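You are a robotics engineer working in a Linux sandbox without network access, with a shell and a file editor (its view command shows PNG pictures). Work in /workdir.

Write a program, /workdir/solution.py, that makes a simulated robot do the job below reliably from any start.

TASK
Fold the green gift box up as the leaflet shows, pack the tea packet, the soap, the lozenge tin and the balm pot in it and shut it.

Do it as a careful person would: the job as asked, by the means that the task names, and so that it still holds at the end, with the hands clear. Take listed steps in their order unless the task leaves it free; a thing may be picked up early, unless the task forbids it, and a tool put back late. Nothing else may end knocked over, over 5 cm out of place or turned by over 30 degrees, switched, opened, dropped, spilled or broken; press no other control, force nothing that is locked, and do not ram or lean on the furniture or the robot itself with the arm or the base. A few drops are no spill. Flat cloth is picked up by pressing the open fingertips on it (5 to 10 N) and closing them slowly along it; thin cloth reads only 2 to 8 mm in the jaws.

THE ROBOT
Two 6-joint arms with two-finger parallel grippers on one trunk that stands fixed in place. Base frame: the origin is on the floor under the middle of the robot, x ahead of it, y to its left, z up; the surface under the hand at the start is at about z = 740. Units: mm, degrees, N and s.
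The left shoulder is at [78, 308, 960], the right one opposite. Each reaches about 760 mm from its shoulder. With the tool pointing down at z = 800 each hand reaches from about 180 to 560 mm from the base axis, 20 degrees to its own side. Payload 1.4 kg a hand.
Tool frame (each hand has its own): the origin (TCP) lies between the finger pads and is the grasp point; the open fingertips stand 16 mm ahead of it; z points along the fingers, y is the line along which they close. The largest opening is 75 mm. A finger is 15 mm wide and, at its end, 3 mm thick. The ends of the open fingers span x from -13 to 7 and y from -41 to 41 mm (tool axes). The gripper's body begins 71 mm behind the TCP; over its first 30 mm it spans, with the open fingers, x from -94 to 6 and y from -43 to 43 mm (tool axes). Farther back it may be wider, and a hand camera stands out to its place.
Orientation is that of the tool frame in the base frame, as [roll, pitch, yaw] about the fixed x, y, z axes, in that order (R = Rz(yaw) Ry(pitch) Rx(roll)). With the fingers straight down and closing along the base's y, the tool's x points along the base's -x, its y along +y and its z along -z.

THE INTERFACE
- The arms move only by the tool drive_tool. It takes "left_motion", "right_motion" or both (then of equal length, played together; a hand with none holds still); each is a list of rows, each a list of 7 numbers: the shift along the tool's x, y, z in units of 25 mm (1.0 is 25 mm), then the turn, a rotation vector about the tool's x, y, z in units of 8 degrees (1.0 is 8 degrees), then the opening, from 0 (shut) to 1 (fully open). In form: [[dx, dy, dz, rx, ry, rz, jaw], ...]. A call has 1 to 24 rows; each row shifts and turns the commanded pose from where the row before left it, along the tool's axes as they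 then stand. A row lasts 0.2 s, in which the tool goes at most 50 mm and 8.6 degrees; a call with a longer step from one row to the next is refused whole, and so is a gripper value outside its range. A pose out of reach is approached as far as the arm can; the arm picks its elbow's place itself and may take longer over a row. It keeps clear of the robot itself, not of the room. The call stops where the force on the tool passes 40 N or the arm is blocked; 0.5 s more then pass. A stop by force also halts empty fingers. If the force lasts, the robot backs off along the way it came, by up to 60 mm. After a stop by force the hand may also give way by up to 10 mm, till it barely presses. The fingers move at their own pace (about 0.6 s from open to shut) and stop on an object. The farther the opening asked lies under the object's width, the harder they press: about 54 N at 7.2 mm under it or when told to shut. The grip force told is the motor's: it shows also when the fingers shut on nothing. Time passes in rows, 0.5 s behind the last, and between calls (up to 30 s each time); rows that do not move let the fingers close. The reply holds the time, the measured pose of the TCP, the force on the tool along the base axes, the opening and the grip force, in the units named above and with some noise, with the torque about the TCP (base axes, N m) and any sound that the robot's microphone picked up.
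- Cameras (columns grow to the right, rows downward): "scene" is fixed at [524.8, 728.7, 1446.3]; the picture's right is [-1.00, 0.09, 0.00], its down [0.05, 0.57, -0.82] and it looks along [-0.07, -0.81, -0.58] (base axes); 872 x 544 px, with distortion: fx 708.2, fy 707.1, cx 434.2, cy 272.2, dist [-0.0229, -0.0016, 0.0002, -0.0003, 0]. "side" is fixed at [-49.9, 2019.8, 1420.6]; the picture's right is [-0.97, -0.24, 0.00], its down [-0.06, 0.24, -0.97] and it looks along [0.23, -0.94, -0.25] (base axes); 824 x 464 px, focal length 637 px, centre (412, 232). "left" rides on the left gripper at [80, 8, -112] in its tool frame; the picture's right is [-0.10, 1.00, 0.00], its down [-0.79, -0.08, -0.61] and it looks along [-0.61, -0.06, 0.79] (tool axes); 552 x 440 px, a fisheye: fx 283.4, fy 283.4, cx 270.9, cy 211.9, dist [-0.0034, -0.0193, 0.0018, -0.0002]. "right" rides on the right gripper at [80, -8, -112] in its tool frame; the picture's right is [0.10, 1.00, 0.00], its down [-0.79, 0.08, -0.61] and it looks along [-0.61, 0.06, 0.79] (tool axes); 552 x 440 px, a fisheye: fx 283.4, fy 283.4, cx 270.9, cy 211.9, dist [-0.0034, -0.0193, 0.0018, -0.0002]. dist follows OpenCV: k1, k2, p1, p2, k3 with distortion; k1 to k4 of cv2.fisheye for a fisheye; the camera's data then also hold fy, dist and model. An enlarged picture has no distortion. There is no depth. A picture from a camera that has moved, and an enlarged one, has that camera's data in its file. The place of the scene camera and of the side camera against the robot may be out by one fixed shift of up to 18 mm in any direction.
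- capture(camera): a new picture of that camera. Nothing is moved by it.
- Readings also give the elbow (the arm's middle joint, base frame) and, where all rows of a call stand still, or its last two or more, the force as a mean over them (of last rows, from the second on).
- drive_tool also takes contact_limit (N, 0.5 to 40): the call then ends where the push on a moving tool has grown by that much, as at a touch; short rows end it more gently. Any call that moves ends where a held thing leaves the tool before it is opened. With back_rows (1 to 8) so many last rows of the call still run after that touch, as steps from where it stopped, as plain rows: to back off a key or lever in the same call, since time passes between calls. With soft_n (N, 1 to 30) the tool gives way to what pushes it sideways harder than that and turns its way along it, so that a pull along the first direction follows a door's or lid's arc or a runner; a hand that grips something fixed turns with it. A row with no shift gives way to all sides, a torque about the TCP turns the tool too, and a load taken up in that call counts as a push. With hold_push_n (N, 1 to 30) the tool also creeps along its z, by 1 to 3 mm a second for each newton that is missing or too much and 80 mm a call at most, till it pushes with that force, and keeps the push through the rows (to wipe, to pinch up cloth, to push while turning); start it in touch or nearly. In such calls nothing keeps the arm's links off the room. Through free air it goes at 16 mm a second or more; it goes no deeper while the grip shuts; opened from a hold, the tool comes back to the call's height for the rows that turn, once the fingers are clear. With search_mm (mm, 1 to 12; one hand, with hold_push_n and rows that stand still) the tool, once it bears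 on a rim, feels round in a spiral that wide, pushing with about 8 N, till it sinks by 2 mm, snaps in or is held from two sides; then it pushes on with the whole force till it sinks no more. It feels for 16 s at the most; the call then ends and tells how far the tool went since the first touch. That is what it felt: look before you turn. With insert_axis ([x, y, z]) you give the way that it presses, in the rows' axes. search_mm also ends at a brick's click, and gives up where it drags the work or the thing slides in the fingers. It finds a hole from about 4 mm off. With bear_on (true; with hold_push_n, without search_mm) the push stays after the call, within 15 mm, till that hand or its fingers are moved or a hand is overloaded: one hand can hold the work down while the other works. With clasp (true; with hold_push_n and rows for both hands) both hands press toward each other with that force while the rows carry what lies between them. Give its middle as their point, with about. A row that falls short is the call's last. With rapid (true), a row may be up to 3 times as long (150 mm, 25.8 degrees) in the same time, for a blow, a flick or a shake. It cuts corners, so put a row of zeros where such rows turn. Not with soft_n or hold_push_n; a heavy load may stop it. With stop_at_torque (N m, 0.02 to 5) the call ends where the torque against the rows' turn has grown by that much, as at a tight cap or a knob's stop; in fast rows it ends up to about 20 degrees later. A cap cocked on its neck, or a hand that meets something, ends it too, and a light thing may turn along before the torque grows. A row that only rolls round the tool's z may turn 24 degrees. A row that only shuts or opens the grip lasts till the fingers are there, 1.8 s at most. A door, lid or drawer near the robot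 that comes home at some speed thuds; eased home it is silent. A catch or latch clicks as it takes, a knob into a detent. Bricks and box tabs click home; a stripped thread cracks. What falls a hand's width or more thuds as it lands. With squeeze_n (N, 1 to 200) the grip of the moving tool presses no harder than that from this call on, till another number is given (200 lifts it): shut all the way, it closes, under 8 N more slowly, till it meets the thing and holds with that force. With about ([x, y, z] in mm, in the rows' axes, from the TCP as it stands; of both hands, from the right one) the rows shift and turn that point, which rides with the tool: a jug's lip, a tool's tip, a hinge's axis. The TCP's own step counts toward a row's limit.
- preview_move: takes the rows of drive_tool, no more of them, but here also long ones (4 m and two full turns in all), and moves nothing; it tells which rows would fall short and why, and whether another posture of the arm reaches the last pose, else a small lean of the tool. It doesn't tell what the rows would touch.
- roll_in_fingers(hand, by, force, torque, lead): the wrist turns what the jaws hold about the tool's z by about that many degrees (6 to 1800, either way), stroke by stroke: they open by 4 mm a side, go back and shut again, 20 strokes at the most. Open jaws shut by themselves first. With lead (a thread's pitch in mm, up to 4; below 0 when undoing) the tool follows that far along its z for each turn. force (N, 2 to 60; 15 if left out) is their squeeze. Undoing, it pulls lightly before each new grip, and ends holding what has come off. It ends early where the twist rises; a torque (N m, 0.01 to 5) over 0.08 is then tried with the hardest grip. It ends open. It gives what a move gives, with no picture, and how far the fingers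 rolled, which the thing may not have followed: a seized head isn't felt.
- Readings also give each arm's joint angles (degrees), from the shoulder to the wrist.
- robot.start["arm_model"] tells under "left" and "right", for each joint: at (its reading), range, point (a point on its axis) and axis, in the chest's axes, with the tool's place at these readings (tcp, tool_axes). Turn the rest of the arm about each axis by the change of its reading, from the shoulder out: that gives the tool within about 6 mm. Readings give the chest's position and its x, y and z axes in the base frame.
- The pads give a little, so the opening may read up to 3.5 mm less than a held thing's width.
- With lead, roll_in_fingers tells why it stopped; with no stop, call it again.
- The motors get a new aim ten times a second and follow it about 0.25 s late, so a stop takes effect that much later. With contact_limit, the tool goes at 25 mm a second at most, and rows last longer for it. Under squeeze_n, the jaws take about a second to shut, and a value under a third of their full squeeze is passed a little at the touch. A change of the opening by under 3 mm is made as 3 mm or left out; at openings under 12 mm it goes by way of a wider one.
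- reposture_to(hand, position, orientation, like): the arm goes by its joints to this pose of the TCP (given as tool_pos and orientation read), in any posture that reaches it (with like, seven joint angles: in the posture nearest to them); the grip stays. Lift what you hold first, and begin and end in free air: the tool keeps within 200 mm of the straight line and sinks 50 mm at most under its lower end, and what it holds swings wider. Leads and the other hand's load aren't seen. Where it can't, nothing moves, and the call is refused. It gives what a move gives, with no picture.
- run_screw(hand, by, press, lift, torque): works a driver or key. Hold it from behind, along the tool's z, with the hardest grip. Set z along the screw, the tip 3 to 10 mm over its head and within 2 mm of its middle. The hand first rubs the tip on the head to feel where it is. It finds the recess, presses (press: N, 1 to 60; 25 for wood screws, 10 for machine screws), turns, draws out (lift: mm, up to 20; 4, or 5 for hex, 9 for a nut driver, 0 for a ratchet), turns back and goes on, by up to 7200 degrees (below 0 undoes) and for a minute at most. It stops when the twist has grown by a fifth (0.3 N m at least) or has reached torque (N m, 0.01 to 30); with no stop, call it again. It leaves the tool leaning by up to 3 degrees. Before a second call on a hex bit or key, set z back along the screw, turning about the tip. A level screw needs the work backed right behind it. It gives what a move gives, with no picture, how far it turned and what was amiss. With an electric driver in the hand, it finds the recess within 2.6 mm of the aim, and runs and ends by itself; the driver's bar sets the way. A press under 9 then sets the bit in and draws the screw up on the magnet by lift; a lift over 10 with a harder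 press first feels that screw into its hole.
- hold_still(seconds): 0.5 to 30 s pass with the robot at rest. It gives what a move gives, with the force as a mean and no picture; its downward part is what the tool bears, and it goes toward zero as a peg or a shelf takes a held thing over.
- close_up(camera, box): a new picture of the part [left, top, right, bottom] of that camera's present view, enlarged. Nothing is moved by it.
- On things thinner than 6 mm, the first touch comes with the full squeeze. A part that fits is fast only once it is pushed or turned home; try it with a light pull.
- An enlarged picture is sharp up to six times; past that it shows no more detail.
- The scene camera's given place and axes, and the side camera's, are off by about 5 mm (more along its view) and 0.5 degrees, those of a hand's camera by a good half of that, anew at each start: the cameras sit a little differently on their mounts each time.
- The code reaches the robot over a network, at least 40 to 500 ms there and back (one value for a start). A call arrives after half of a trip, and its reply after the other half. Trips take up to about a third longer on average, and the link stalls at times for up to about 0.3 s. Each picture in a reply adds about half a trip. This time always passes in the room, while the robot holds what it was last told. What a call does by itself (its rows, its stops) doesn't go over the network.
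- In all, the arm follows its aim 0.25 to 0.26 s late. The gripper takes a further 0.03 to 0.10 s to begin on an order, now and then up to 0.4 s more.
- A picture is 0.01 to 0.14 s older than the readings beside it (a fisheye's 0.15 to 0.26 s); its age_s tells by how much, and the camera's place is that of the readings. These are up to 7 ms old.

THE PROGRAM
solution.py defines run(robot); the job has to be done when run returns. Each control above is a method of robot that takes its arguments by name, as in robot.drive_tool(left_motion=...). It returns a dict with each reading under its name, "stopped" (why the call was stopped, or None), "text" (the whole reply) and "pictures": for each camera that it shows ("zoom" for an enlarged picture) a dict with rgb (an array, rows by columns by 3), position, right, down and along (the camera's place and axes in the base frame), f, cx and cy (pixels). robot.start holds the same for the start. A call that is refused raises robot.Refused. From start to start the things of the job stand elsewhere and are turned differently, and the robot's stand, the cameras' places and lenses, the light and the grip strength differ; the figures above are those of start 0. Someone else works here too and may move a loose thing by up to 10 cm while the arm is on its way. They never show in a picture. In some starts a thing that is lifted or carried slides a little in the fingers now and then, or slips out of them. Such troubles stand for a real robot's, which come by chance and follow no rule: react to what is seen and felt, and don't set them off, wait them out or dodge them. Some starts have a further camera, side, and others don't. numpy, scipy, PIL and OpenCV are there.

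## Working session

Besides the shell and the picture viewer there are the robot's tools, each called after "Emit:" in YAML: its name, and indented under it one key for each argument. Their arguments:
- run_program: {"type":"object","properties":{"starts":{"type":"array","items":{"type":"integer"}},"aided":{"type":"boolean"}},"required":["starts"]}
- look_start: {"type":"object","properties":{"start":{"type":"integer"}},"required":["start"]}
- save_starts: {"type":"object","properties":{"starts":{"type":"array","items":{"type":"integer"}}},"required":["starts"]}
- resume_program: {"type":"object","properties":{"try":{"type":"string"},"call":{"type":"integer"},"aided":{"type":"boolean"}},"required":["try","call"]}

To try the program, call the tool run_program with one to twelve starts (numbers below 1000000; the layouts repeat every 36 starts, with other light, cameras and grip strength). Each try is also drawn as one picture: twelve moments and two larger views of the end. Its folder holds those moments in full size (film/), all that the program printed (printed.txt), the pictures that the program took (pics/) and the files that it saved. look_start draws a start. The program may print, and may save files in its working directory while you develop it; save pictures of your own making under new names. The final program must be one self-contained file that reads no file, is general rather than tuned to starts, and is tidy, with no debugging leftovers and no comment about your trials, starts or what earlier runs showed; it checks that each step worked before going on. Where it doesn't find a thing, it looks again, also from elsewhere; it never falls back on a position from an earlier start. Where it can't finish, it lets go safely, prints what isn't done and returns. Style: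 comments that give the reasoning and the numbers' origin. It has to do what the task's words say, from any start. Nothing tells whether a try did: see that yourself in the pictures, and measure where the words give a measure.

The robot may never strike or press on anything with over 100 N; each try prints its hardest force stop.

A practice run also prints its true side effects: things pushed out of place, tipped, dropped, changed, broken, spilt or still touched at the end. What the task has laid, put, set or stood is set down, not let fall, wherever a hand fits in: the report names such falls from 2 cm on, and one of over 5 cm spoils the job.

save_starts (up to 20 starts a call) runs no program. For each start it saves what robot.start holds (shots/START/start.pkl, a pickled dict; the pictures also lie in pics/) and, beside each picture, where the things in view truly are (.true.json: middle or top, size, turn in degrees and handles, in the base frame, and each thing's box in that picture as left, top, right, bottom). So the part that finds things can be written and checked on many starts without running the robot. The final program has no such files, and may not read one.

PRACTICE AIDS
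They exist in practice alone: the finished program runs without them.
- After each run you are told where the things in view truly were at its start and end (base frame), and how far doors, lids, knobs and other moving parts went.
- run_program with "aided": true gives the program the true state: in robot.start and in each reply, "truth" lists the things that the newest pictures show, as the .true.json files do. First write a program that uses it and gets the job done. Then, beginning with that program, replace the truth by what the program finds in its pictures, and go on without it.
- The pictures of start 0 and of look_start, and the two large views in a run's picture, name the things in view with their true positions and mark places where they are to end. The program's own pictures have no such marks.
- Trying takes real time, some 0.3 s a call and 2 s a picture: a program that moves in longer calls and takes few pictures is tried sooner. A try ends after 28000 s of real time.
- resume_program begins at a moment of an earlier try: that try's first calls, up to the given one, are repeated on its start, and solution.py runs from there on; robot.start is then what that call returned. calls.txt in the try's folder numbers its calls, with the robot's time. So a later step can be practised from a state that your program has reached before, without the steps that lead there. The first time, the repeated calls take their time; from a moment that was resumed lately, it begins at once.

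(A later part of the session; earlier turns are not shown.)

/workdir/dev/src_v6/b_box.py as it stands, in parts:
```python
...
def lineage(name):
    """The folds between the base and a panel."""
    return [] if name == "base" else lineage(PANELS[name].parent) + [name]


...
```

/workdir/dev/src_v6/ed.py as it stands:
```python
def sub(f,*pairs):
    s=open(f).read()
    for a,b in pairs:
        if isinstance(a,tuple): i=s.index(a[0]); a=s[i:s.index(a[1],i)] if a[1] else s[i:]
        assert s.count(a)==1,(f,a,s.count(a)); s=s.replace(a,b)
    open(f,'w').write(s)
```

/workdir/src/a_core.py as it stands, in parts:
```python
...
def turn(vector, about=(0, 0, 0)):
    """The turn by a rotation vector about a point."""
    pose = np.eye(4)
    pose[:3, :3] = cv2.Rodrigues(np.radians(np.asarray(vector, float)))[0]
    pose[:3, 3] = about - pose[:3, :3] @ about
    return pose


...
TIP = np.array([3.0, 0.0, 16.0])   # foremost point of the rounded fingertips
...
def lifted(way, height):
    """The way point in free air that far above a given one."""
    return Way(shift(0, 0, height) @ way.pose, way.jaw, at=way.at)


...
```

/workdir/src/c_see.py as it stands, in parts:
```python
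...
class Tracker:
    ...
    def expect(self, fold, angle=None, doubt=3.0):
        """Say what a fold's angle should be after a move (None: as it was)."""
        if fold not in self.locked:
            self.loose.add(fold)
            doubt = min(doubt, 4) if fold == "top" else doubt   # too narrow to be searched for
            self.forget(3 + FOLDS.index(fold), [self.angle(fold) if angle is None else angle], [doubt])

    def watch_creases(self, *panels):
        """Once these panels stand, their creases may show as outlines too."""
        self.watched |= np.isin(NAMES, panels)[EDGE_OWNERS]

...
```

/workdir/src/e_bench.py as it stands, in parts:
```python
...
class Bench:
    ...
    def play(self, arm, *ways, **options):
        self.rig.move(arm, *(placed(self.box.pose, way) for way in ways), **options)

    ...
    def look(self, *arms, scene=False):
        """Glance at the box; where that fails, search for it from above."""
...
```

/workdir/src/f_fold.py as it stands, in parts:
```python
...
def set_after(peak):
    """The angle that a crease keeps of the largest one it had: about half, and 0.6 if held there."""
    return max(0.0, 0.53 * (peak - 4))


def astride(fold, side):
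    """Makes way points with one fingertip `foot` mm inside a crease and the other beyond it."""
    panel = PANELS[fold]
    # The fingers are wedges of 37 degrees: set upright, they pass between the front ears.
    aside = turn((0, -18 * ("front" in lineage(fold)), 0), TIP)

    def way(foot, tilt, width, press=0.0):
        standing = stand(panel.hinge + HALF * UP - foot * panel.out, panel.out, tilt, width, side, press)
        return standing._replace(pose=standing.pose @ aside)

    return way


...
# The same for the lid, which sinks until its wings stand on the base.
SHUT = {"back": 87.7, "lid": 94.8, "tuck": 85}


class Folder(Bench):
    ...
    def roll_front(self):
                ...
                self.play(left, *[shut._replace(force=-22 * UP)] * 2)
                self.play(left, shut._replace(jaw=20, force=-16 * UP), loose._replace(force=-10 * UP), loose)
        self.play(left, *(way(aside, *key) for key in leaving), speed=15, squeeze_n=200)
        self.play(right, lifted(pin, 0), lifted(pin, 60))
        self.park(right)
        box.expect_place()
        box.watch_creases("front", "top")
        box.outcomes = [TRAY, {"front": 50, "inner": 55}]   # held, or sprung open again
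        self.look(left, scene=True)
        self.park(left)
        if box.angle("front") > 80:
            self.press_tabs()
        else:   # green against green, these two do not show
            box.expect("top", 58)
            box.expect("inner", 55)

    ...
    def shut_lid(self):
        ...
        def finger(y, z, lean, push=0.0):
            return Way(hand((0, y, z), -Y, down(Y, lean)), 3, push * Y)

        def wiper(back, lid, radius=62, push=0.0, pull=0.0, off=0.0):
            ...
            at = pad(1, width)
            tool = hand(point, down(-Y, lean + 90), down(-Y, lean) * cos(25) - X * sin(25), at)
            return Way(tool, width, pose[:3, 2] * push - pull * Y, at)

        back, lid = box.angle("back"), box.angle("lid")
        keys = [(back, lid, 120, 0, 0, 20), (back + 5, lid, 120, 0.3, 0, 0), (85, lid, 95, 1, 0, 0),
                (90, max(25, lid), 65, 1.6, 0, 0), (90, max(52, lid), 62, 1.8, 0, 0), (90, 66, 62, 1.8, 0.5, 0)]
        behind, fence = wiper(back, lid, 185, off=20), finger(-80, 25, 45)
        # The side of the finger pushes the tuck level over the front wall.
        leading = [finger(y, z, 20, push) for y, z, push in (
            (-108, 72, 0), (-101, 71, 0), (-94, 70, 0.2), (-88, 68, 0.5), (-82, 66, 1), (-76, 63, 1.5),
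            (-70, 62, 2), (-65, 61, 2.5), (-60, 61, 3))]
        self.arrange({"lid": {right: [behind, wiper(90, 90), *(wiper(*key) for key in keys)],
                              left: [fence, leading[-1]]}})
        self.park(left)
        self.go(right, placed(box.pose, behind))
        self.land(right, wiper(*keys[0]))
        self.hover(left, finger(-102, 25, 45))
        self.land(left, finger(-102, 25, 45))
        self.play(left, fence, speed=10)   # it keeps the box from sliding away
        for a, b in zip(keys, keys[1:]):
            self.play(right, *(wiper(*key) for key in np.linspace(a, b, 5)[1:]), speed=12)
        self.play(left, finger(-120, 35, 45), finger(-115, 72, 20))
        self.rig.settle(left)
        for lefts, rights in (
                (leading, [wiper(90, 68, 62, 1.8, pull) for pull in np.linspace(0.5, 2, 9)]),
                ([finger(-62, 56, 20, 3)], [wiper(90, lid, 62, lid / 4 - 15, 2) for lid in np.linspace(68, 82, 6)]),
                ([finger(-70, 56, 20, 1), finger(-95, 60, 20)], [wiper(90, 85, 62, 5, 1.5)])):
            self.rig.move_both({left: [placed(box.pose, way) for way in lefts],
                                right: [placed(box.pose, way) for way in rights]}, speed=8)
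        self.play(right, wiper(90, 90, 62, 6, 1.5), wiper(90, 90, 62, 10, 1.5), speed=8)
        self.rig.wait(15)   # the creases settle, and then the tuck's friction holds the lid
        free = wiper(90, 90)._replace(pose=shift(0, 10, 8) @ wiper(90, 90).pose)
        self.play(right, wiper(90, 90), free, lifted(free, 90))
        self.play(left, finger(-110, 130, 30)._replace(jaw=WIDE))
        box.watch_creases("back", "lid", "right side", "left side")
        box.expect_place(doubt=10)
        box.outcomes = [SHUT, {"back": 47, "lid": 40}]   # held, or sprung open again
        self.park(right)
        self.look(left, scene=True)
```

```bash
cd /workdir/src && cat z_dev.py mk lg; sed -n 1,130p b_box.py
```

```text
import pickle,base64,zlib,traceback,time
np.set_printoptions(precision=1,suppress=True,linewidth=200)
LOG=open('log.txt','w')
def log(*a): print(*a,file=LOG); LOG.flush()
class Proxy:
    def __init__(s,robot,n=0): s.robot=robot; s.start=robot.start; s.truth=robot.start.get('truth'); s.n=n; s.t=0; s.stops=''
    def __getattr__(s,name):
        if name=='Refused': return s.robot.Refused
        def call(**kw):
            s.n+=1; r=getattr(s.robot,name)(**kw); s.truth=r.get('truth',s.truth); s.t=r.get('t',s.t)
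            if name=='drive_tool':
                odd=[l[:250] for l in r['text'].split('\n') if not l.startswith(('t:','left_','right_','chest','left joints','right joints','stops so far'))]
                if odd: log(s.n,' NOTE',*[re.sub(r' \(the readings.*|out of reach, approached as far as the arm can: |\(1 is at the shoulder\)|the force on the tool passed its limit','',o) for o in odd],*(['J',*np.int32(r[('left' if 'left hand' in odd[0] else 'right')+'_joint angles'])[[0,1,3,4,5,6]]] if re.search('limit|reach',odd[0]) else []))
            return r
        return call
def fmt(a): return ' '.join(f'{SHORT[f]}:{v:.0f}' for f,v in a.items() if abs(v)>1.5)
LAST={}
def changed(a):
    d={f:v for f,v in a.items() if abs(v-LAST.get(f,0))>1.4}; LAST.update(d); return ' '.join(f'{SHORT[f]}:{v:.0f}' for f,v in d.items())
def truth_text():
    t=JOB.rig.robot.truth
    if not t: return ''
    b=true_box(t); tl=[x['tilt'] for x in t if x['name']=='green gift box']
    return '| '+(' '.join(f'{v:.0f}' for v in b)+(f' tilt{tl[0]}' if tl[0]>1 else '') if b is not None else '')+' '+changed(true_angles(t))+tab(true_angles(t))
def tab(t):
    a,b,c=(t.get(k,0) for k in('front','top','inner'))
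    return ' TAB %.1f %.2f'%(-75.6-48.4*cos(a)-6*cos(a+b)-49.4*cos(a+b+c),48.4*sin(a)+6*sin(a+b)+49.4*sin(a+b+c)) if a+b+c>250 and not JOB.box.locked else ''
def snapshot(name,pts=None):
    p=JOB.box.close_up(JOB.box.outline() if pts is None else pts); cv2.imwrite(f's{JOB.rig.robot.n:04d}_{name.split()[0]}.jpg',np.uint8(p.rgb[:,:,::-1]))
def note(tag,snap=False,arm=None):
    arms=arm if isinstance(arm,tuple) else (arm or JOB.right,)
    if snap and SNAPS: snapshot(tag,apply(arms[0].pose,TIP)+np.array(corners((-70,70),(-70,70),(-10,70))))
    elif TRUTH: JOB.rig.robot.close_up(camera='scene',box=near_box(apply(arms[0].pose,TIP)))
    out=[]
    for a in arms:
        tip=abs(a.way.at[2]-16)<.1; at=pad(np.sign(round(a.way.at[1],1)),a.width) if tip else TIP; B=inv(JOB.box.pose); i=lambda v:','.join(f'{x:.0f}' for x in v)
        out.append(f'{a.name[0]}[{i(apply(B@a.pose,at))}] lag[{i(apply(B@a.way.pose,a.way.at if tip else TIP)-apply(B@a.pose,at))}] F[{i(B[:3,:3]@a.force)}] w{a.width:.0f}/{a.grip:.0f} e{a.joints[2]:.0f}')
    log(JOB.rig.robot.n,tag,*out,truth_text())
SNAPS=True; TRUTH=False
def near_box(p):
    w=Picture(JOB.rig.robot.start['pictures']['scene']); JOB.box.place_cameras(w); u,v=w.pixels(p); return [int(u-50),int(v-40),int(u+50),int(v+40)]
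def dump(job):
    r=job.rig.robot; job.rig.robot=None; s=dict(n=r.n,start={k:v for k,v in r.start.items() if k not in('pictures','truth')},clicks=job.rig.clicks,
        cams={k:{**{a:b for a,b in v.items() if a!='rgb'},'shape':v['rgb'].shape} for k,v in r.start['pictures'].items()},
        arms=[a.__dict__|{'way':tuple(a.way)} for a in job.rig.arms],box={k:v for k,v in job.box.__dict__.items() if k not in('rig','latest')},
        job={k:v for k,v in job.__dict__.items() if k not in('rig','left','right','box')}); job.rig.robot=r
    return pickle.dumps(s)
def pack_pictures(pictures): return [({k:v for k,v in p.data.items() if k!='rgb'},cv2.imencode('.jpg',np.uint8(p.rgb),[cv2.IMWRITE_JPEG_QUALITY,96,cv2.IMWRITE_JPEG_SAMPLING_FACTOR,cv2.IMWRITE_JPEG_SAMPLING_FACTOR_444])[1],p.arm and p.arm.name) for p in pictures]
_learn=Tracker.learn
def learn(self,pictures):
    st=dump(JOB); s0=self.state.copy(); ok=_learn(self,pictures); r=JOB.rig.robot
    pickle.dump((st,pack_pictures(pictures),r.truth),open(f'k{r.n:04d}.pk','wb'))
    err=''
    if r.truth:
        b=true_box(r.truth); ta=true_angles(r.truth); d={f:self.angle(f)-v for f,v in ta.items() if abs(self.angle(f)-v)>(10 if f in('top','inner') else 4.5)}
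        if d: err+=' ERR '+fmt(d)
        if b is not None and (np.hypot(*(self.state[:2]-b[:2]))>18 or abs(wrap(self.state[2]-b[2]))>3): err+=f' PLACE {b}'
    log(r.n,' look',''.join(p.arm.name[0] if p.arm else 's' for p in pictures),'' if ok else 'FAILED','%d/%d'%self.agreement,' '.join(f'{v:.0f}' for v in self.state[:3]%[1e9,-1e9,360]),err,'#',fmt({f:self.angle(f) for f in FOLDS}))
    return ok
Tracker.learn=learn
_find_good=find_good
def find_good(pictures,good,centre,reach,*a):
    p=_find_good(pictures,good,centre,reach,*a); r=JOB.rig.robot; t={t['name']:t for t in r.truth or []}.get(good.name); e=''
    pickle.dump((dump(JOB),pack_pictures(pictures),r.truth,good.name,centre,reach),open(f'g{r.n:04d}{good.name[0]}.pk','wb'))
    if t and p is not None:
        d=p[:2,3]-t['centre'][:2]; y=wrap(heading(*p[:2,0])-t['yaw'],180)*(good.size[0]!=46); e=f'{d} {y:.0f}'+' ERR'*int(np.hypot(*d)>16 or abs(y)>8)
    log(r.n,' look',good.name,reach,find_good.shares,'FAILED' if p is None else e); return p
def traced(cls,name):
    f=getattr(cls,name)
    def g(self,*a):
        n=self.rig.robot.n; open(f'ck_{n}.pk','wb').write(dump(JOB)); tag=name+''.join(' '+(SHORT.get(x,x) if isinstance(x,str) else x.name if isinstance(x,Good) else '%d,%d,%d'%(*x[:2,3],heading(*x[:2,0])%360)) for x in a[:1])
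        try: r=f(self,*a)
        except Trouble as e: log(n,tag,'!!',str(e)[:45]); raise
        log(n,tag,truth_text() or '~ '+changed({f:self.box.angle(f) for f in FOLDS})); return r
    setattr(cls,name,g)
for _n in 'slide carry pinch flatten fold_ear crease_top roll_front press_tabs crease_back shut_lid pack'.split(): traced(Job,_n)
def run(robot):
    global JOB,print
    import builtins; _p=builtins.print; print=lambda *a,**k: _p(*a,**k) if k else None
    if CHECK:
        s=pickle.loads(zlib.decompress(base64.b64decode(CHECK))); JOB=restore(s,Proxy(robot,s['n']))
    else: JOB=Job(Proxy(robot))
    t0=time.time()
    try: script(JOB)
    except Trouble as e: log('TROUBLE',e)
    except Exception: log(traceback.format_exc())
    log('end',JOB.rig.robot.n,JOB.rig.robot.t,'real',round(time.time()-t0))
VERBOSE=SPLIT=False; SNAP_AT=()
_play=Bench.play
def play(self,arm,*ways,**o):
    import sys
    f=sys._getframe(1); tag=f'{f.f_code.co_name[:5]}{f.f_lineno-f.f_code.co_firstlineno}'
    for part in ([[w] for w in ways] if SPLIT and tag in SPLIT else [ways]):
        _play(self,arm,*part,**o)
        if VERBOSE is True or VERBOSE and tag in VERBOSE: note(tag,tag in SNAP_AT,arm)
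Bench.play=play
#!/usr/bin/env python3
# mk script.py [run# mark] -> solution.py (dev build)
import sys,glob,base64,zlib,pickle,py_compile
s=''.join(open(f).read() for f in sorted(glob.glob('/workdir/src/[a-z]_*.py')))+open('/workdir/src/'+sys.argv[1]).read()
ck=None
if len(sys.argv)>2:
    m=sys.argv[3]; f=glob.glob(f'/workdir/runs/{sys.argv[2].replace(".","_start")}/'+(f'k{int(m[1:]):04d}.pk' if m[0]=='k' else f'ck_{m}.pk'))[0]; b=open(f,'rb').read(); b=pickle.loads(b)[0] if m[0]=='k' else b; ck=base64.b64encode(zlib.compress(b)).decode(); print('resume',f.split('/')[-2],pickle.loads(b)['n'])
open('/workdir/solution.py','w').write(s+f'\nCHECK={ck!r}\n'); py_compile.compile('/workdir/solution.py',doraise=True)
#!/usr/bin/env python3
# lg [run[.start]] [from [to]] ; A=1 all looks
import sys,glob,os,re
rs=sorted(glob.glob('/workdir/runs/*'),key=lambda d:[int(v) for v in re.findall(r'\d+',d)]); a=sys.argv[1:] or [os.path.basename(rs[-1])[:3]]
lo,hi=(list(map(int,a[1:]))+[0,9999][len(a)-1:])
for d in rs:
    b=os.path.basename(d)
    if not(b==a[0].replace('.','_start') or b[:3]==a[0]): continue
    print('\n==',b,end=''); last=None; seen=set()
    for l in open(d+'/log.txt'):
        l=l.rstrip(); w=l.split()
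        if not w or re.fullmatch(r' +[~^]+',l) or w[0].isdigit() and not lo<=int(w[0])<=hi: continue
        if not os.environ.get('A'):
            if ' look ' in l:
                l=l.split('#')[0]; key=re.sub(r'[-\d./\[\] ]','',l.split('ERR')[-1])
                if not re.search(r'ERR.*:-?\d\d|FAILED',l) or ('FAILED' not in l and key in seen): continue
                seen.add(key)
            if 'left the tool' in l and 'NOTE' in l: continue
            if w[1:2] in(['pinch'],['flatten']) and '!!' not in l:
                m=re.search(r'\b'+w[2]+r':(-?\d+)',l); v=w[1][0]+(m[1] if m else '=')+''.join(f'({o})' for o in re.findall(r'\b[rl]s:\d+',l) if o[:2]!=w[2])
                print(' '+v if last==w[2] else f'; {w[0]} {w[2]} {v}',end=''); last=w[2]; continue
            if '!!' not in l and w[1:2] in(['slide'],['carry']): print(f'; >{",".join(w[4:7]) if w[3]=="|" else w[2]}',end=''); last=None; continue
            if '!!' not in l: l=re.sub(r'\| \d+ -\d+ \d+','',l)
            print('; '+' '.join(l.split())[:170],end='')
        else: print('\n'+l[:200],end='')
        last=None
    print('\n'+''.join(open(d+'/printed.txt').readlines()[-1:]),end='')
# --------------------------------------------------------------------------
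# The blank
# --------------------------------------------------------------------------
# Its own axes: origin amid the base, y toward the lid, z up. The outlines were
# measured in close-ups of the flat blank. A fold's angle is 0 when flat and 90
# in the finished box.

Panel = namedtuple("Panel", "parent hinge out outline")


def make_panels():
    """Each panel's parent, the middle of its fold, the way it points, its outline."""
    def both(half):
        return half + [(-x, y) for x, y in half[::-1]]

    panels = {
        "base": (None, (0, 0), (1, 0), both([(86.3, -75.6), (86.3, 75.6)])),
        "front": ("base", (0, -75.6), (0, -1), both([(87.2, -124), (87.2, -75.6)])),
        "top": ("front", (0, -124), (0, -1), both([(84.3, -130), (84.3, -124)])),
        "inner": ("top", (0, -130), (0, -1), both(
            [(28.7, -176.7), (31, -179.4), (63, -179.4), (65.3, -176.7), (80.5, -176.7),
             (84.3, -130)])),
        "back": ("base", (0, 75.6), (0, 1), both([(87.2, 75.6), (87.2, 124.3)])),
        "lid": ("back", (0, 124.3), (0, 1), both([(82.4, 124.3), (82.4, 267.3)])),
        "tuck": ("lid", (0, 267.3), (0, 1), both([(77.4, 267.3), (66.5, 308.6)])),
    }
    for side, s in (("right ", 1), ("left ", -1)):
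        for name, parent, (x, y), out, outline in (
            ("side", "base", (86.3, 0), (s, 0),
             [(86.3, -72.7), (134.6, -72.7), (134.6, 72.7), (86.3, 72.7)]),
            ("front ear", side + "side", (110, -72.7), (0, -1),
             [(88.4, -132.8), (123, -132.8), (132.5, -113.7), (132.5, -72.7), (88.4, -72.7)]),
            ("back ear", side + "side", (110, 72.7), (0, 1),
             [(88.4, 72.7), (132.5, 72.7), (132.5, 108.5), (123, 127.8), (88.4, 127.8)]),
            ("wing", "lid", (82.4, 210), (s, 0),
             [(82.4, 130), (88, 132), (95, 137), (104, 146), (115, 160), (124.4, 175),
              (124.4, 245.3), (82.4, 260.6)]),
        ):
            panels[side + name] = (parent, (s * x, y), out, [(s * u, v) for u, v in outline][::s])
    return {name: Panel(parent, np.r_[hinge, 0.0], np.r_[out, 0.0], np.array(outline, float))
            for name, (parent, hinge, out, outline) in panels.items()}


PANELS = make_panels()
NAMES = list(PANELS)
FOLDS = NAMES[1:]
# The two slots in the base, clockwise since they are holes.
SLOTS = [np.array([(a, -72.2), (a, -67.8), (b, -67.8), (b, -72.2)])
         for a, b in ((30, 63), (-63, -30))]


def lineage(name):
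    """The folds between the base and a panel."""
    return [] if name == "base" else lineage(PANELS[name].parent) + [name]


MOVED_BY = np.array([[fold in lineage(name) for fold in FOLDS] for name in NAMES])


def within(outline, points):
    """Which points lie inside a polygon."""
    a, b = outline, np.roll(outline, -1, 0)
    x, y = points[:, 0, None], points[:, 1, None]
    across = (a[:, 1] > y) != (b[:, 1] > y)
    reach = a[:, 0] + (b[:, 0] - a[:, 0]) * (y - a[:, 1]) / (b[:, 1] - a[:, 1] + 1e-12)
    return (across & (x < reach)).sum(1) % 2 == 1


def edge_points(spacing=4.0):
    """Points round the flat panels: their outward normals, panels, and whether the card ends there."""
    points, normals, owners = [], [], []
    for owner, outline in [*enumerate(p.outline for p in PANELS.values()), *((0, s) for s in SLOTS)]:
        for a, b in zip(outline, np.roll(outline, -1, 0)):
            count = int((np.linalg.norm(b - a) - 2) / spacing)
            along = unit(b - a)
            for k in range(count):
                points.append([*((a + b) / 2 + along * spacing * (k - (count - 1) / 2)), 0])
                normals.append([along[1], -along[0], 0])
                owners.append(owner)
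    points, normals, owners = map(np.array, (points, normals, owners))
    beside = points + 0.3 * normals
    joined = (np.any([within(panel.outline, beside) for panel in PANELS.values()], 0)
              & ~np.any([within(slot, beside) for slot in SLOTS], 0))
    return points, normals, owners, ~joined


EDGE_POINTS, EDGE_NORMALS, EDGE_OWNERS, EDGE_IS_CUT = edge_points()


def panel_poses(pose, angles):
    """For each panel, the pose that takes its flat outline to where it is."""
    poses = {"base": pose}
    for name, angle in zip(FOLDS, angles):
        panel = PANELS[name]
        poses[name] = poses[panel.parent] @ turn(np.cross(panel.out, UP) * angle, panel.hinge)
    return np.array(list(poses.values()))


def showing_edges(poses, eye, focal, chosen):
    """Of the chosen edge points, those at which green ends as seen from `eye`.

    That is where no panel hides the point, and either no panel lies behind it
    or the card's brown core shows at least a pixel wide. Gives the points, the
    directions along their edges, and their indices.
    """
    index = np.flatnonzero(chosen)
    own = poses[EDGE_OWNERS[index]]
    points = np.einsum("nij,nj->ni", own[:, :3, :3], EDGE_POINTS[index]) + own[:, :3, 3]
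    normals = np.einsum("nij,nj->ni", own[:, :3, :3], EDGE_NORMALS[index])
    sight = unit(eye - points)
    slant = (own[:, :3, 2] * sight).sum(1)
    faces = own[:, :3, 2] * np.sign(slant)[:, None]
    points = points + HALF * faces
    per_mm = focal / np.linalg.norm(eye - points, axis=1)
    core = EDGE_IS_CUT[index] & (2 * HALF * (normals * sight).sum(1) * per_mm > 1)
    along = np.cross(faces, normals)
    beside = points + unit(np.cross(along, sight)) * (2 / per_mm)[:, None]
    hidden = np.abs(slant) < 0.1   # a face seen edge-on shows no green
    backed = np.zeros(len(index), bool)
    for k, (pose, panel) in enumerate(zip(poses, PANELS.values())):
        start, ends = (eye - pose[:3, 3]) @ pose[:3, :3], (beside - pose[:3, 3]) @ pose[:3, :3]
        part = start[2] / (start[2] - ends[:, 2] + 1e-9)
        hit = within(panel.outline, start + (ends - start) * part[:, None])
        hit &= (part > 0) & (EDGE_OWNERS[index] != k)
        hidden |= hit & (part < 1.01)
        backed |= hit
    shows = ~hidden & (core | ~backed)
    return points[shows], along[shows], index[shows]
```

```bash
cd /workdir/src && ./lg 071.59 380 660 | cut -c1-220 | tail -90
```

```text
== 071_start59; 388 NOTE heard: click, click; 394 look ls 380/444 377 -226 178 ERR top:-23 inn:32 rs:-5 rbe:5 lfe:-5; 397 look r 106/154 376 -226 178 ERR top:-22 inn:31 rbe:5; 405 look rs 295/359 376 -226 178 ERR top:-19
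```

```bash
cd /workdir/src; cat l2; ./l2 071.59 400 660 | cut -c1-200
```

```text
#!/bin/sh
A=1 ./lg "$@" | cut -d'#' -f1 | sed -E 's/ (rs|ls|rfe|lfe|rbe|lbe):[0-9]+//g; s/ e[0-9]+ \|/|/'

== 071_start59
405  look rs  295/359 376 -226 178  ERR top:-19 inn:31 
407  look r  109/136 376 -226 178  
418  look rs  343/387 375 -226 178  
405 pinch rw | 373 -227 178 rw:22
420  look r  102/125 375 -226 178  
431  look rs  311/350 375 -226 178  
418 pinch rw | 373 -227 178 rw:68
433  look r  105/125 375 -226 178  
443  look rs  311/341 374 -226 178  
431 flatten rw | 373 -227 178 rw:98
445  look r  114/150 374 -226 178  
452  look rs  389/449 369 -222 177  
443 pinch lw | 368 -223 176 lw:28
454  look r  125/154 369 -222 176  
463  look rs  379/428 370 -223 177  
452 pinch lw | 368 -224 177 lw:73
465  look r  114/144 370 -223 177  
474  look rs  362/410 371 -223 177  
463 flatten lw | 369 -224 177 lw:97
476  look r  144/155 371 -223 177  
488  look rs  422/457 377 -216 177  
474 pinch tuc | 375 -217 177 tuc:25 lw:88
490  look r  120/140 377 -216 177  
499  look rs  433/448 376 -214 177  
488 pinch tuc | 374 -215 177 tuc:61 lw:78
501  look r  113/157 376 -214 177  
511  look rs  268/304 379 -215 177  
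499 crease_back | 377 -215 177 bac:32
513  look r  128/130 379 -215 177  
524  look rs  222/239 379 -186 167  
511 carry 378,-190,166 | 377 -187 166
527  look tea packet 30 [0.78, 0.55, 0.38, 0.78, 0.43, 0.5] [1. 3.] 0
538  look r  203/258 379 -186 167  
545  look r  209/241 380 -186 167  
547  look tea packet 30 [0.61, 0.85, 0.47] [ 2.3 -1. ] -0
511 pack tea packet | 378 -186 166
550  look soap 30 [0.75, 0.42, 0.57] [-2.   5.7] 0
547 pack soap !! the soap is not between the fingers
560  look rs  381/419 379 -186 167  
564  look soap 380 [0.53, 0.44, 0.69, 0.29, 0.44, 0.34, 0.17, 0.21, 0.15] [-4.3  2.7] -2
568  look soap 30 [0.56, 0.32, 0.58] [-1.7  7.3] 1
579  look r  138/167 379 -186 167  
591  look r  159/172 379 -186 166  
593  look soap 30 [0.66, 0.84, 0.37, 0.23, 0.45, 0.16] [ 3.3 -0.6] -0
560 pack soap | 378 -186 166
597  look lozenge tin 30 [0.48, 0.57, 0.5] [-4.  -0.7] 0
607  look l  188/227 380 -186 167  
614  look l  231/261 379 -185 167  
616  look lozenge tin 30 [0.43, 0.66, 0.41] [2. 0.] -0
593 pack lozenge tin | 378 -186 166
620  look balm pot 30 [0.58, 0.67, 0.39] [1.1 3.5] -0
632  look r  160/185 380 -185 167  
638  look r  173/181 380 -185 166  
640  look balm pot 30 [0.56, 0.66, 0.42] [ 3.2 -1.5] 0
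616 pack balm pot | 378 -186 166
642  look r  118/126 380 -185 167  
653  look rs  271/294 379 -165 180  
640 carry 379,-161,181 | 377 -165 180
640 shut_lid !! the box had to be searched for
TROUBLE it did not come right in 4 tries
end 859 1454.9 real 2566
```

```bash
cd /workdir/src && for d in ../runs/069_* ../runs/071_*; do echo $(basename $d) $(grep -E "pinch tuc|flatten [lr]w|crease_back|shut_lid" $d/log.txt | sed -E 's/\| [0-9]+ -[0-9]+//' | tr '\n' ';' | cut -c1-520); done; ./l2 071.57 660 740 | cut -c1-180
```

```text
069_start50 625 flatten rw 189 rw:100;676 flatten lw 174 lw:101;689 pinch tuc 172 tuc:23;703 pinch tuc 172 tuc:52;716 crease_back 172 bac:31;
069_start51 435 flatten rw 181 rw:101;495 flatten lw 174 lw:101;506 pinch tuc 172 tuc:24;516 pinch tuc 172 tuc:60 lw:85;530 crease_back 172 bac:32;697 shut_lid 182 top:86 lid:94 tuc:84 lw:88;
069_start52 450 flatten rw 191 rw:101;489 flatten lw 190 lw:101;502 pinch tuc 191 tuc:26;515 pinch tuc 191 tuc:49;529 crease_back 191 bac:30;
069_start53 471 flatten rw 177 rw:102;523 flatten lw 176 lw:101;537 pinch tuc 173 tuc:27;548 pinch tuc 173 tuc:58;562 crease_back 172 bac:32;673 shut_lid 182 lid:94 tuc:86 rw:144;
069_start54
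069_start55 476 flatten rw 180 rw:102;513 flatten lw 180 lw:101;524 pinch tuc 178 tuc:27;534 pinch tuc 178 tuc:55;547 crease_back 178 lbe:89;695 shut_lid 178 lid:94 tuc:85;
071_start57 429 flatten rw 196 rw:98;468 flatten lw 194 lw:97;481 pinch tuc 193 tuc:28 lw:87;496 pinch tuc 193 tuc:57 lw:83;506 crease_back 193 bac:32;671 shut_lid 191 tuc:32;718 shut_lid 186 lid:54 tuc:31 lw:86;754 shut_lid !! the box is not as it was seen before;764 shut_lid 174 tuc:23;
071_start58 451 flatten rw 115 rw:97;486 flatten lw 113 lw:97;500 pinch tuc 138 tuc:28;525 pinch tuc 138 tuc:52;539 crease_back 158 bac:30;693 shut_lid 176 lid:94 tuc:85;
071_start59 431 flatten rw 178 rw:98;463 flatten lw 177 lw:97;474 pinch tuc 177 tuc:25 lw:88;488 pinch tuc 177 tuc:61 lw:78;499 crease_back 177 bac:32;640 shut_lid !! the box had to be searched for;707 shut_lid !! the box had to be searched for;767 shut_lid 175 tuc:78 rbe:97 lbe:92;816 shut_lid 175 ;
071_start60 486 flatten rw 197 rw:98;521 flatten lw 197 lw:98;536 pinch tuc 198 tuc:9;550 pinch tuc 198 tuc:30 lw:95;564 pinch tuc 189 tuc:56;591 crease_back 189 bac:32;738 shut_lid 182 lid:95 tuc:85;774 shut_lid 182 ;807 shut_lid 182 ;
071_start61 426 flatten rw 184 rw:97;482 flatten lw 182 lw:97;492 pinch tuc 180 tuc:26 lw:95;504 pinch tuc 180 tuc:54;517 crease_back 179 bac:32;696 shut_lid 167 lid:95 tuc:85;728 shut_lid 168 ;
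071_start74 479 flatten rw 186 rw:97;523 flatten lw 186 lw:96;534 pinch tuc 186 tuc:26 lw:91;545 pinch tuc 186 tuc:59 lw:82;557 crease_back 185 bac:31;665 shut_lid 185 top:85 inn:94 lid:95 tuc:85 lw:88;

== 071_start57
669  look l  201/244 388 -152 262  ERR 
671  look balm pot 30 [0.74, 0.78, 0.52] [8.7 0.8] 0
674  look r  124/141 388 -153 262  
684  look rs  269/297 379 -107 192  
671 carry 376,-104,192 | 370 -108 192
692  look l  102/107 380 -107 192  
718  look ls  107/138 382 -107 192  ERR tuc:27 
671 shut_lid | 373 -111 191 tuc:32
727  look l  62/78 383 -108 192  ERR tuc:27 
718 shut_lid | 359 -11 186 lid:54 tuc:31 lw:86
end 815 1395.0 real 2467
```

```bash
cd /workdir/src && grep -n "^class\|^def " c_see.py && sed -n '/^class Tracker/,$p' c_see.py
```

```text
14:def corners(xs, ys, zs):
18:def hand_parts(width):
27:class Picture:
128:def find_mount(picture, mount):
158:class Tracker:
class Tracker:
    """A Kalman filter that is fed the blank's edges as the cameras show them.

    The hands lie up to 15 mm and 5 degrees off their readings. The blank is a
    known shape on a known plane, so every picture of it also tells about those
    errors, and they are part of the state.
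    """

    PLACE = slice(0, 3)     # the base's x, y and heading
    ANGLES = slice(3, 17)   # the folds
    SCENE = slice(17, 23)   # the scene camera's shift and turn
    # For each arm: six joint offsets, six values of passing play, its footing.
    ARMS = {"left": 23, "right": 41}
    PLAY = np.array([0.2, 0.2, 0.25, 0.4, 0.4, 0.4])   # scatter between pictures, degrees

    def __init__(self, rig):
        self.rig = rig
        self.state = np.zeros(59)
        arm = np.r_[[1.0, 1.5, 2, 2, 2.5, 2], self.PLAY, [2.0] * 3, [0.4] * 3]
        self.spread = np.diag(np.r_[[20.0, 20, 4], [0.3] * 14, [12.0] * 3, [0.5] * 3, arm, arm] ** 2)
        pictures = rig.robot.start["pictures"]
        self.given_mounts = {arm.name: inv(arm.reading) @ Picture(pictures[arm.name]).given
                             for arm in rig.arms}
        self.mounts = {}
        self.latest = []                 # the pictures last learnt from
        self.outcomes = [{}]             # sets of angles, one of which the last move has left
        self.loose = set()               # folds that have been worked on
        self.locked = set()              # folds that can no longer move
        self.watched = EDGE_IS_CUT.copy()   # the edge points in use

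    @property
    def pose(self):
        return lying(*self.state[self.PLACE])

    def poses(self):
        return panel_poses(self.pose, self.state[self.ANGLES])

    def angle(self, fold):
        return self.state[3 + FOLDS.index(fold)]

    def fold_frame(self, fold):
        """Origin amid the fold, y along it, x the way its flap points when flat."""
        panel = PANELS[fold]
        return (self.poses()[NAMES.index(panel.parent)]
                @ frame(panel.out, np.cross(UP, panel.out), UP, panel.hinge))

    def forget(self, first, values, doubts):
        part = slice(first, first + len(values))
        self.state[part] = values
        self.spread[part, :] = self.spread[:, part] = 0
        self.spread[part, part] = np.diag(np.square(doubts))

    def expect(self, fold, angle=None, doubt=3.0):
        """Say what a fold's angle should be after a move (None: as it was)."""
        if fold not in self.locked:
            self.loose.add(fold)
            doubt = min(doubt, 4) if fold == "top" else doubt   # too narrow to be searched for
            self.forget(3 + FOLDS.index(fold), [self.angle(fold) if angle is None else angle], [doubt])

    def watch_creases(self, *panels):
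        """Once these panels stand, their creases may show as outlines too."""
        self.watched |= np.isin(NAMES, panels)[EDGE_OWNERS]

    def expect_place(self, pose=None, doubt=8.0):
        """Say where the base should be after a move (None: where it was)."""
        pose = self.pose if pose is None else pose
        self.forget(0, [*pose[:2, 3], heading(*pose[:2, 0])], [doubt, doubt, doubt / 3])
        for fold in self.loose - self.locked - {"top"}:   # any touch may bend a standing flap a little
            self.spread[(3 + FOLDS.index(fold),) * 2] += 4

    def place_cameras(self, *pictures):
        """Pass the state on to the arms and the pictures.

        Each picture also learns which part of the state moves its camera, and how.
        """
        for arm in self.rig.arms:
            errors = self.state[self.ARMS[arm.name]:]
            arm.offsets, arm.footing = errors[:6] + errors[6:12], nudge(errors[12:18], WORK)
        for picture in pictures:
            arm = picture.arm
            if arm is None:
                picture.pose = nudge(self.state[self.SCENE], picture.given[:3, 3]) @ picture.given
                picture.part, picture.twists = self.SCENE, nudge_twists(picture.pose[:3, 3])
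                continue
            given = self.given_mounts[arm.name]
            joints = arm.solve(picture.given @ inv(given))
            tool, points, axes = arm.chain(joints + arm.offsets)
            picture.pose = arm.footing @ tool @ self.mounts.get(arm.name, given)
            picture.part = slice(self.ARMS[arm.name], self.ARMS[arm.name] + 18)
            picture.twists = np.vstack([twists(points, axes)] * 2 + [nudge_twists(WORK)])

    def prepare(self, data, arm=None):
        picture = Picture(data, arm)
        if arm and arm.name not in self.mounts and arm.width > WIDE - 0.6:
            mount = find_mount(picture, self.given_mounts[arm.name])
            if mount is not None:
                self.mounts[arm.name] = mount
        self.place_cameras(picture)
        picture.mask_robot(self.rig.arms)
        return picture

    def capture(self, arm=None):
        """A new picture from an arm's camera, or else from the scene camera."""
        name = arm.name if arm else "scene"
        return self.prepare(self.rig.robot.capture(camera=name)["pictures"][name], arm)

    def close_up(self, points):
        """The part of the scene camera's view that holds the points, enlarged."""
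        whole = Picture(self.rig.robot.start["pictures"]["scene"])
        self.place_cameras(whole)
        at, size = whole.pixels(points), np.array(whole.clear.shape[::-1])
        low = np.clip(at.min(0) - 20, 0, size - 60)
        box = [int(v) for v in (*low, *np.clip(at.max(0) + 20, low + 50, size - 1))]
        return self.prepare(self.rig.robot.close_up(camera="scene", box=box)["pictures"]["zoom"])

    def outline(self):
        """All corners of all panels."""
        return np.vstack([apply(pose, np.c_[panel.outline, np.zeros(len(panel.outline))])
                          for pose, panel in zip(self.poses(), PANELS.values())])

    def mask_walls(self, picture, point):
        """Mark in a picture the panels whose planes part the camera from a point."""
        for k, pose in enumerate(self.poses()):
            if np.prod(apply(inv(pose), [picture.pose[:3, 3], point])[:, 2]) < 0:
                at = picture.pixels(apply(pose, EDGE_POINTS[EDGE_OWNERS == k]))
                cv2.fillPoly(picture.clear, [np.int32(at)], 0)
        return picture

    def look(self, *arms, scene=False):
        """Take pictures and learn from them. False where they do not fit the blank."""
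        pictures = [self.capture(arm) for arm in arms]
        return self.learn(pictures + [self.close_up(self.outline())] if scene else pictures)

    def edges(self, picture, chosen=True):
        return showing_edges(self.poses(), picture.pose[:3, 3], picture.data["f"], self.watched & chosen)

    def find_flat_blank(self, picture):
        """Match the flat outline to the green in a plan view. Gives the share that fits."""
        cell = 5.0
        x, y = np.meshgrid(np.arange(-250, 1150, cell), np.arange(-950, 950, cell))
        at = picture.pixels(np.stack([x, y, np.full_like(x, TABLE)], -1))
        # Green speaks for the blank, bare table against it, hidden places say nothing.
        plan = picture.sample(np.float32(np.where(picture.card, 1, -1) * picture.clear), at)
        best = (-np.inf,)
        for yaw in range(0, 360, 3):
            stencil = np.zeros((131, 131), np.float32)
            for panel in PANELS.values():
                outline = panel.outline @ turn(UP * yaw)[:2, :2].T / cell + 65
                cv2.fillPoly(stencil, [np.int32(np.round(outline))], 1)
            _, score, _, (column, row) = cv2.minMaxLoc(cv2.matchTemplate(plan, stencil, cv2.TM_CCORR))
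            best = max(best, (score / stencil.sum(), x[0, column + 65], y[row + 65, 0], yaw))
        self.forget(0, best[1:], [15, 15, 3])
        return best[0]

    def search_place(self, pictures, chosen, reach):
        """Slide and turn the model over the table to where most chosen edges agree."""
        steps = np.linspace(-1, 1, 13)
        slides = np.array(corners(steps, steps, [0.0]))
        while reach > 2:
            turns = [turn(UP * step * reach / 3, self.pose[:3, 3]) for step in steps]
            # Where the edges leave a choice, the smaller change wins.
            scores = -2 * (np.square(slides).sum(1) + np.square(steps)[:, None])
            for picture in pictures:
                points, along, _ = self.edges(picture, chosen)
                normals = picture.edge_pixels(points, along)[1]
                slack = 1.5 + reach / 5 * picture.per_mm(points)
                for row, turned in zip(scores, turns):
                    distance, clear = picture.edge_distance(
                        picture.pixels(apply(turned, points) + reach * slides[:, None]), normals)
                    row += (np.maximum(0, 1 - distance / slack) * clear).sum(1)
            spin, slide = np.unravel_index(scores.argmax(), scores.shape)
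            self.state[self.PLACE] += reach * np.r_[slides[slide, :2], steps[spin] / 3]
            reach /= 4

    def search_angle(self, pictures, k, chosen, doubt):
        """Swing fold k to where most of the chosen edges agree."""
        expected, step = self.state[3 + k], max(1.0, doubt / 8)
        best = (-np.inf, expected)
        for angle in np.arange(max(-20, expected - 3 * doubt), min(170, expected + 3 * doubt), step):
            self.state[3 + k] = angle
            score = -((angle - expected) / doubt) ** 2
            for picture in pictures:
                points, along, _ = self.edges(picture, chosen)
                distance, clear = picture.edge_distance(*picture.edge_pixels(points, along))
                slack = 1.5 + (1 + step / 2) * picture.per_mm(points)
                score += (np.maximum(-0.2, 1 - distance / slack) * clear).sum()
            best = max(best, (score, angle))
        self.state[3 + k] = best[1]

    def measure(self, picture, reach):
        """Distances from the model's edges to the picture's (nan: none), their slopes and panels.

        The unit is a pixel, but no less than the 0.7 mm to which the model is true.
        """
        points, along, index = self.edges(picture)
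        at, normals = picture.edge_pixels(points, along)
        seen = picture.clear[picture.cells(at)] > 0
        points, index, at, normals = points[seen], index[seen], at[seen], normals[seen]
        slope = np.zeros((len(points), len(self.state)))
        if not seen.any():
            return np.zeros(0), slope, index
        offset, inside, outside = picture.steepest_fall(picture.green, at, normals, reach)
        offset[(inside < 5) | (outside > 0.5 * inside)] = np.nan
        pull = np.stack([((picture.pixels(points + 0.1 * e) - at) * normals).sum(1) * 10
                         for e in np.eye(3)], 1)
        wrench = np.hstack([pull, np.cross(points, pull)])
        folds = np.array([self.fold_frame(fold) for fold in FOLDS])
        slope[:, self.PLACE] = wrench @ nudge_twists(self.pose[:3, 3])[[0, 1, 5]].T
        slope[:, self.ANGLES] = (wrench @ twists(folds[:, :3, 3], -folds[:, :3, 1]).T
                                 * MOVED_BY[EDGE_OWNERS[index]])
        slope[:, picture.part] = -wrench @ picture.twists.T
        size = np.maximum(1, 0.7 * picture.per_mm(points))
        # In deep shade the card shows no green, so a miss there says nothing.
        telling = ~np.isnan(offset) | (picture.rgb[..., 1][picture.cells(at - 3 * normals)] > 50)
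        return (offset / size)[telling], (slope / size[:, None])[telling], EDGE_OWNERS[index][telling]

    def fit(self, pictures):
        """Move the state to the pictures. Gives its new spread, and for each panel
        how many of its edge points should show and how many do."""
        self.place_cameras(*pictures)
        before, weight = self.state.copy(), np.linalg.inv(self.spread)

        # Coarse: the place from the panels that are known, then the others in turn.
        doubts = np.sqrt(self.spread.diagonal()[self.ANGLES])
        unsure = doubts > 4
        drift, camera = np.eye(len(self.state), 2), pictures[0].twists
        drift[pictures[0].part] = -(camera[:, :3] + np.cross(camera[:, 3:], self.pose[:3, 3]))[:, :2]
        reach = 3 * np.sqrt((drift.T @ self.spread @ drift).diagonal().max())
        self.search_place(pictures, ~(MOVED_BY & unsure).any(1)[EDGE_OWNERS], max(reach, 6))
        for k in np.flatnonzero(unsure):
            unsure[k] = False
            panels = MOVED_BY[:, k] & ~(MOVED_BY & unsure & (doubts > 10)).any(1)
            self.search_angle(pictures, k, panels[EDGE_OWNERS], doubts[k])

        # Fine: Gauss-Newton steps on the distances to the edges.
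        for reach in (8, 6, 4, 3, 2, 2, 2):
            offset, slope, owners = map(np.concatenate, zip(*(self.measure(p, reach) for p in pictures)))
            trust = np.nan_to_num(1 / (1 + (offset / (reach / 3)) ** 2))
            total = weight + slope.T @ (slope * trust[:, None])
            self.state += np.linalg.solve(
                total, slope.T @ np.nan_to_num(trust * offset) + weight @ (before - self.state))
            self.place_cameras(*pictures)
        return (np.linalg.inv(total), np.bincount(owners, minlength=len(NAMES)),
                np.bincount(owners, np.abs(offset) < 1.2, len(NAMES)))

    def learn(self, pictures):
        """Learn from pictures. False, with nothing changed, where they do not fit the blank."""
        for picture in pictures:
            picture.map_edges()
            if picture.arm:
                self.forget(self.ARMS[picture.arm.name] + 6, np.zeros(6), self.PLAY)
        self.latest = pictures
        state, spread = self.state, self.spread
        best, trials = (-np.inf, state, spread), [(outcome, set()) for outcome in self.outcomes]
        self.agreement = 0, 0
        for outcome, doubted in trials:
            self.state, self.spread = state.copy(), spread.copy()
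            for fold in {*outcome, *doubted}:
                self.expect(fold, outcome.get(fold), 35 if fold in doubted else 3)
            expected = self.state.copy()
            after, shown, found = self.fit(pictures)
            # One edge of a flap may line up with another by chance, so a fold
            # that is far from where it should be has to explain more.
            surprise = np.abs(self.state - expected)[self.ANGLES].max() / 4 + 2 * len(doubted)
            score = found.sum() - 0.2 * shown.sum() - surprise
            if score > best[0] and found.sum() >= max(25, 0.55 * shown.sum()):
                best = score, self.state, after
                self.agreement = int(found.sum()), int(shown.sum())
            # A panel whose edges are missing is not where it was thought to be.
            missing = {fold for fold, n, k in zip(FOLDS, shown[1:], found[1:])
                       if n >= 8 and k < 0.45 * n} & self.loose - self.locked
            if missing - doubted and found.sum() > 0.3 * shown.sum():
                trials.append((outcome, doubted | missing))
        score, self.state, self.spread = best
        self.place_cameras(*pictures)
        if score > -np.inf:
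            self.outcomes = [{}]
        return score > -np.inf
```

```bash
cd /workdir/src && cp -r /workdir/src /workdir/dev/src_v7 && python3 - <<'E'
from ed import sub
sub('f_fold.py',
('''    # The fingers are wedges of 37 degrees: set upright, they pass between the front ears.
    aside = turn((0, -18 * ("front" in lineage(fold)), 0), TIP)''',
'''    # The fingers are wedges of 37 degrees: set upright, they pass between the ears, and the wings.
    aside = turn((0, -18 * abs(panel.out[1]), 0), TIP)'''),
('''SHUT = {"back": 87.7, "lid": 94.8, "tuck": 85}
''','''SHUT = {"back": 87.7, "lid": 94.8, "tuck": 85}
SPRUNG = {fold: set_after(90) for fold in ("back", "lid")}   # a lid that has not held
'''),
('''        # The side of the finger pushes the tuck level over the front wall.
        leading = [finger(y, z, 20, push) for y, z, push in (
            (-108, 72, 0), (-101, 71, 0), (-94, 70, 0.2), (-88, 68, 0.5), (-82, 66, 1), (-76, 63, 1.5),
            (-70, 62, 2), (-65, 61, 2.5), (-60, 61, 3))]
''','''        # The side of the finger takes the tuck's edge along its arc, over the front wall.
        top = 72 + 0.7 * max(0, 50 - box.angle("tuck"))
        leading = [finger(y, z, 20, push) for y, z, push in (
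            (-108, top, 0), (-101, top - 1, 0), (-94, top - 2, 0.2), (-88, 68, 0.5), (-82, 66, 1),
            (-76, 63, 1.5), (-70, 62, 2), (-65, 61, 2.5), (-60, 61, 3))]
'''),
('''        for a, b in zip(keys, keys[1:]):
            self.play(right, *(wiper(*key) for key in np.linspace(a, b, 5)[1:]), speed=12)
        self.play(left, finger(-120, 35, 45), finger(-115, 72, 20))
''','''        box.watch_creases("back", "lid", "right side", "left side")
        for fold, angle in SPRUNG.items():   # from here on the hands have to clear an upright lid
            box.expect(fold, angle, 15)
        box.expect("tuck", doubt=12)
        for a, b in zip(keys, keys[1:]):
            self.play(right, *(wiper(*key) for key in np.linspace(a, b, 5)[1:]), speed=12)
        self.play(left, finger(-120, 35, 45), finger(-115, top, 20))
'''),
(('''        self.play(right, wiper(90, 90), free, lifted(free, 90))''','''        self.look(left, scene=True)

'''),'XXX'))
E
tail -12 f_fold.py; cat ed.py
```

```text
        for lefts, rights in (
                (leading, [wiper(90, 68, 62, 1.8, pull) for pull in np.linspace(0.5, 2, 9)]),
                ([finger(-62, 56, 20, 3)], [wiper(90, lid, 62, lid / 4 - 15, 2) for lid in np.linspace(68, 82, 6)]),
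                ([finger(-70, 56, 20, 1), finger(-95, 60, 20)], [wiper(90, 85, 62, 5, 1.5)])):
            self.rig.move_both({left: [placed(box.pose, way) for way in lefts],
                                right: [placed(box.pose, way) for way in rights]}, speed=8)
        self.play(right, wiper(90, 90, 62, 6, 1.5), wiper(90, 90, 62, 10, 1.5), speed=8)
        self.rig.wait(15)   # the creases settle, and then the tuck's friction holds the lid
        free = wiper(90, 90)._replace(pose=shift(0, 10, 8) @ wiper(90, 90).pose)
XXX        self.look(left, scene=True)


def sub(f,*pairs):
    s=open(f).read()
    for a,b in pairs:
        if isinstance(a,tuple): i=s.index(a[0]); a=s[i:s.index(a[1],i)] if a[1] else s[i:]
        assert s.count(a)==1,(f,a,s.count(a)); s=s.replace(a,b)
    open(f,'w').write(s)
```

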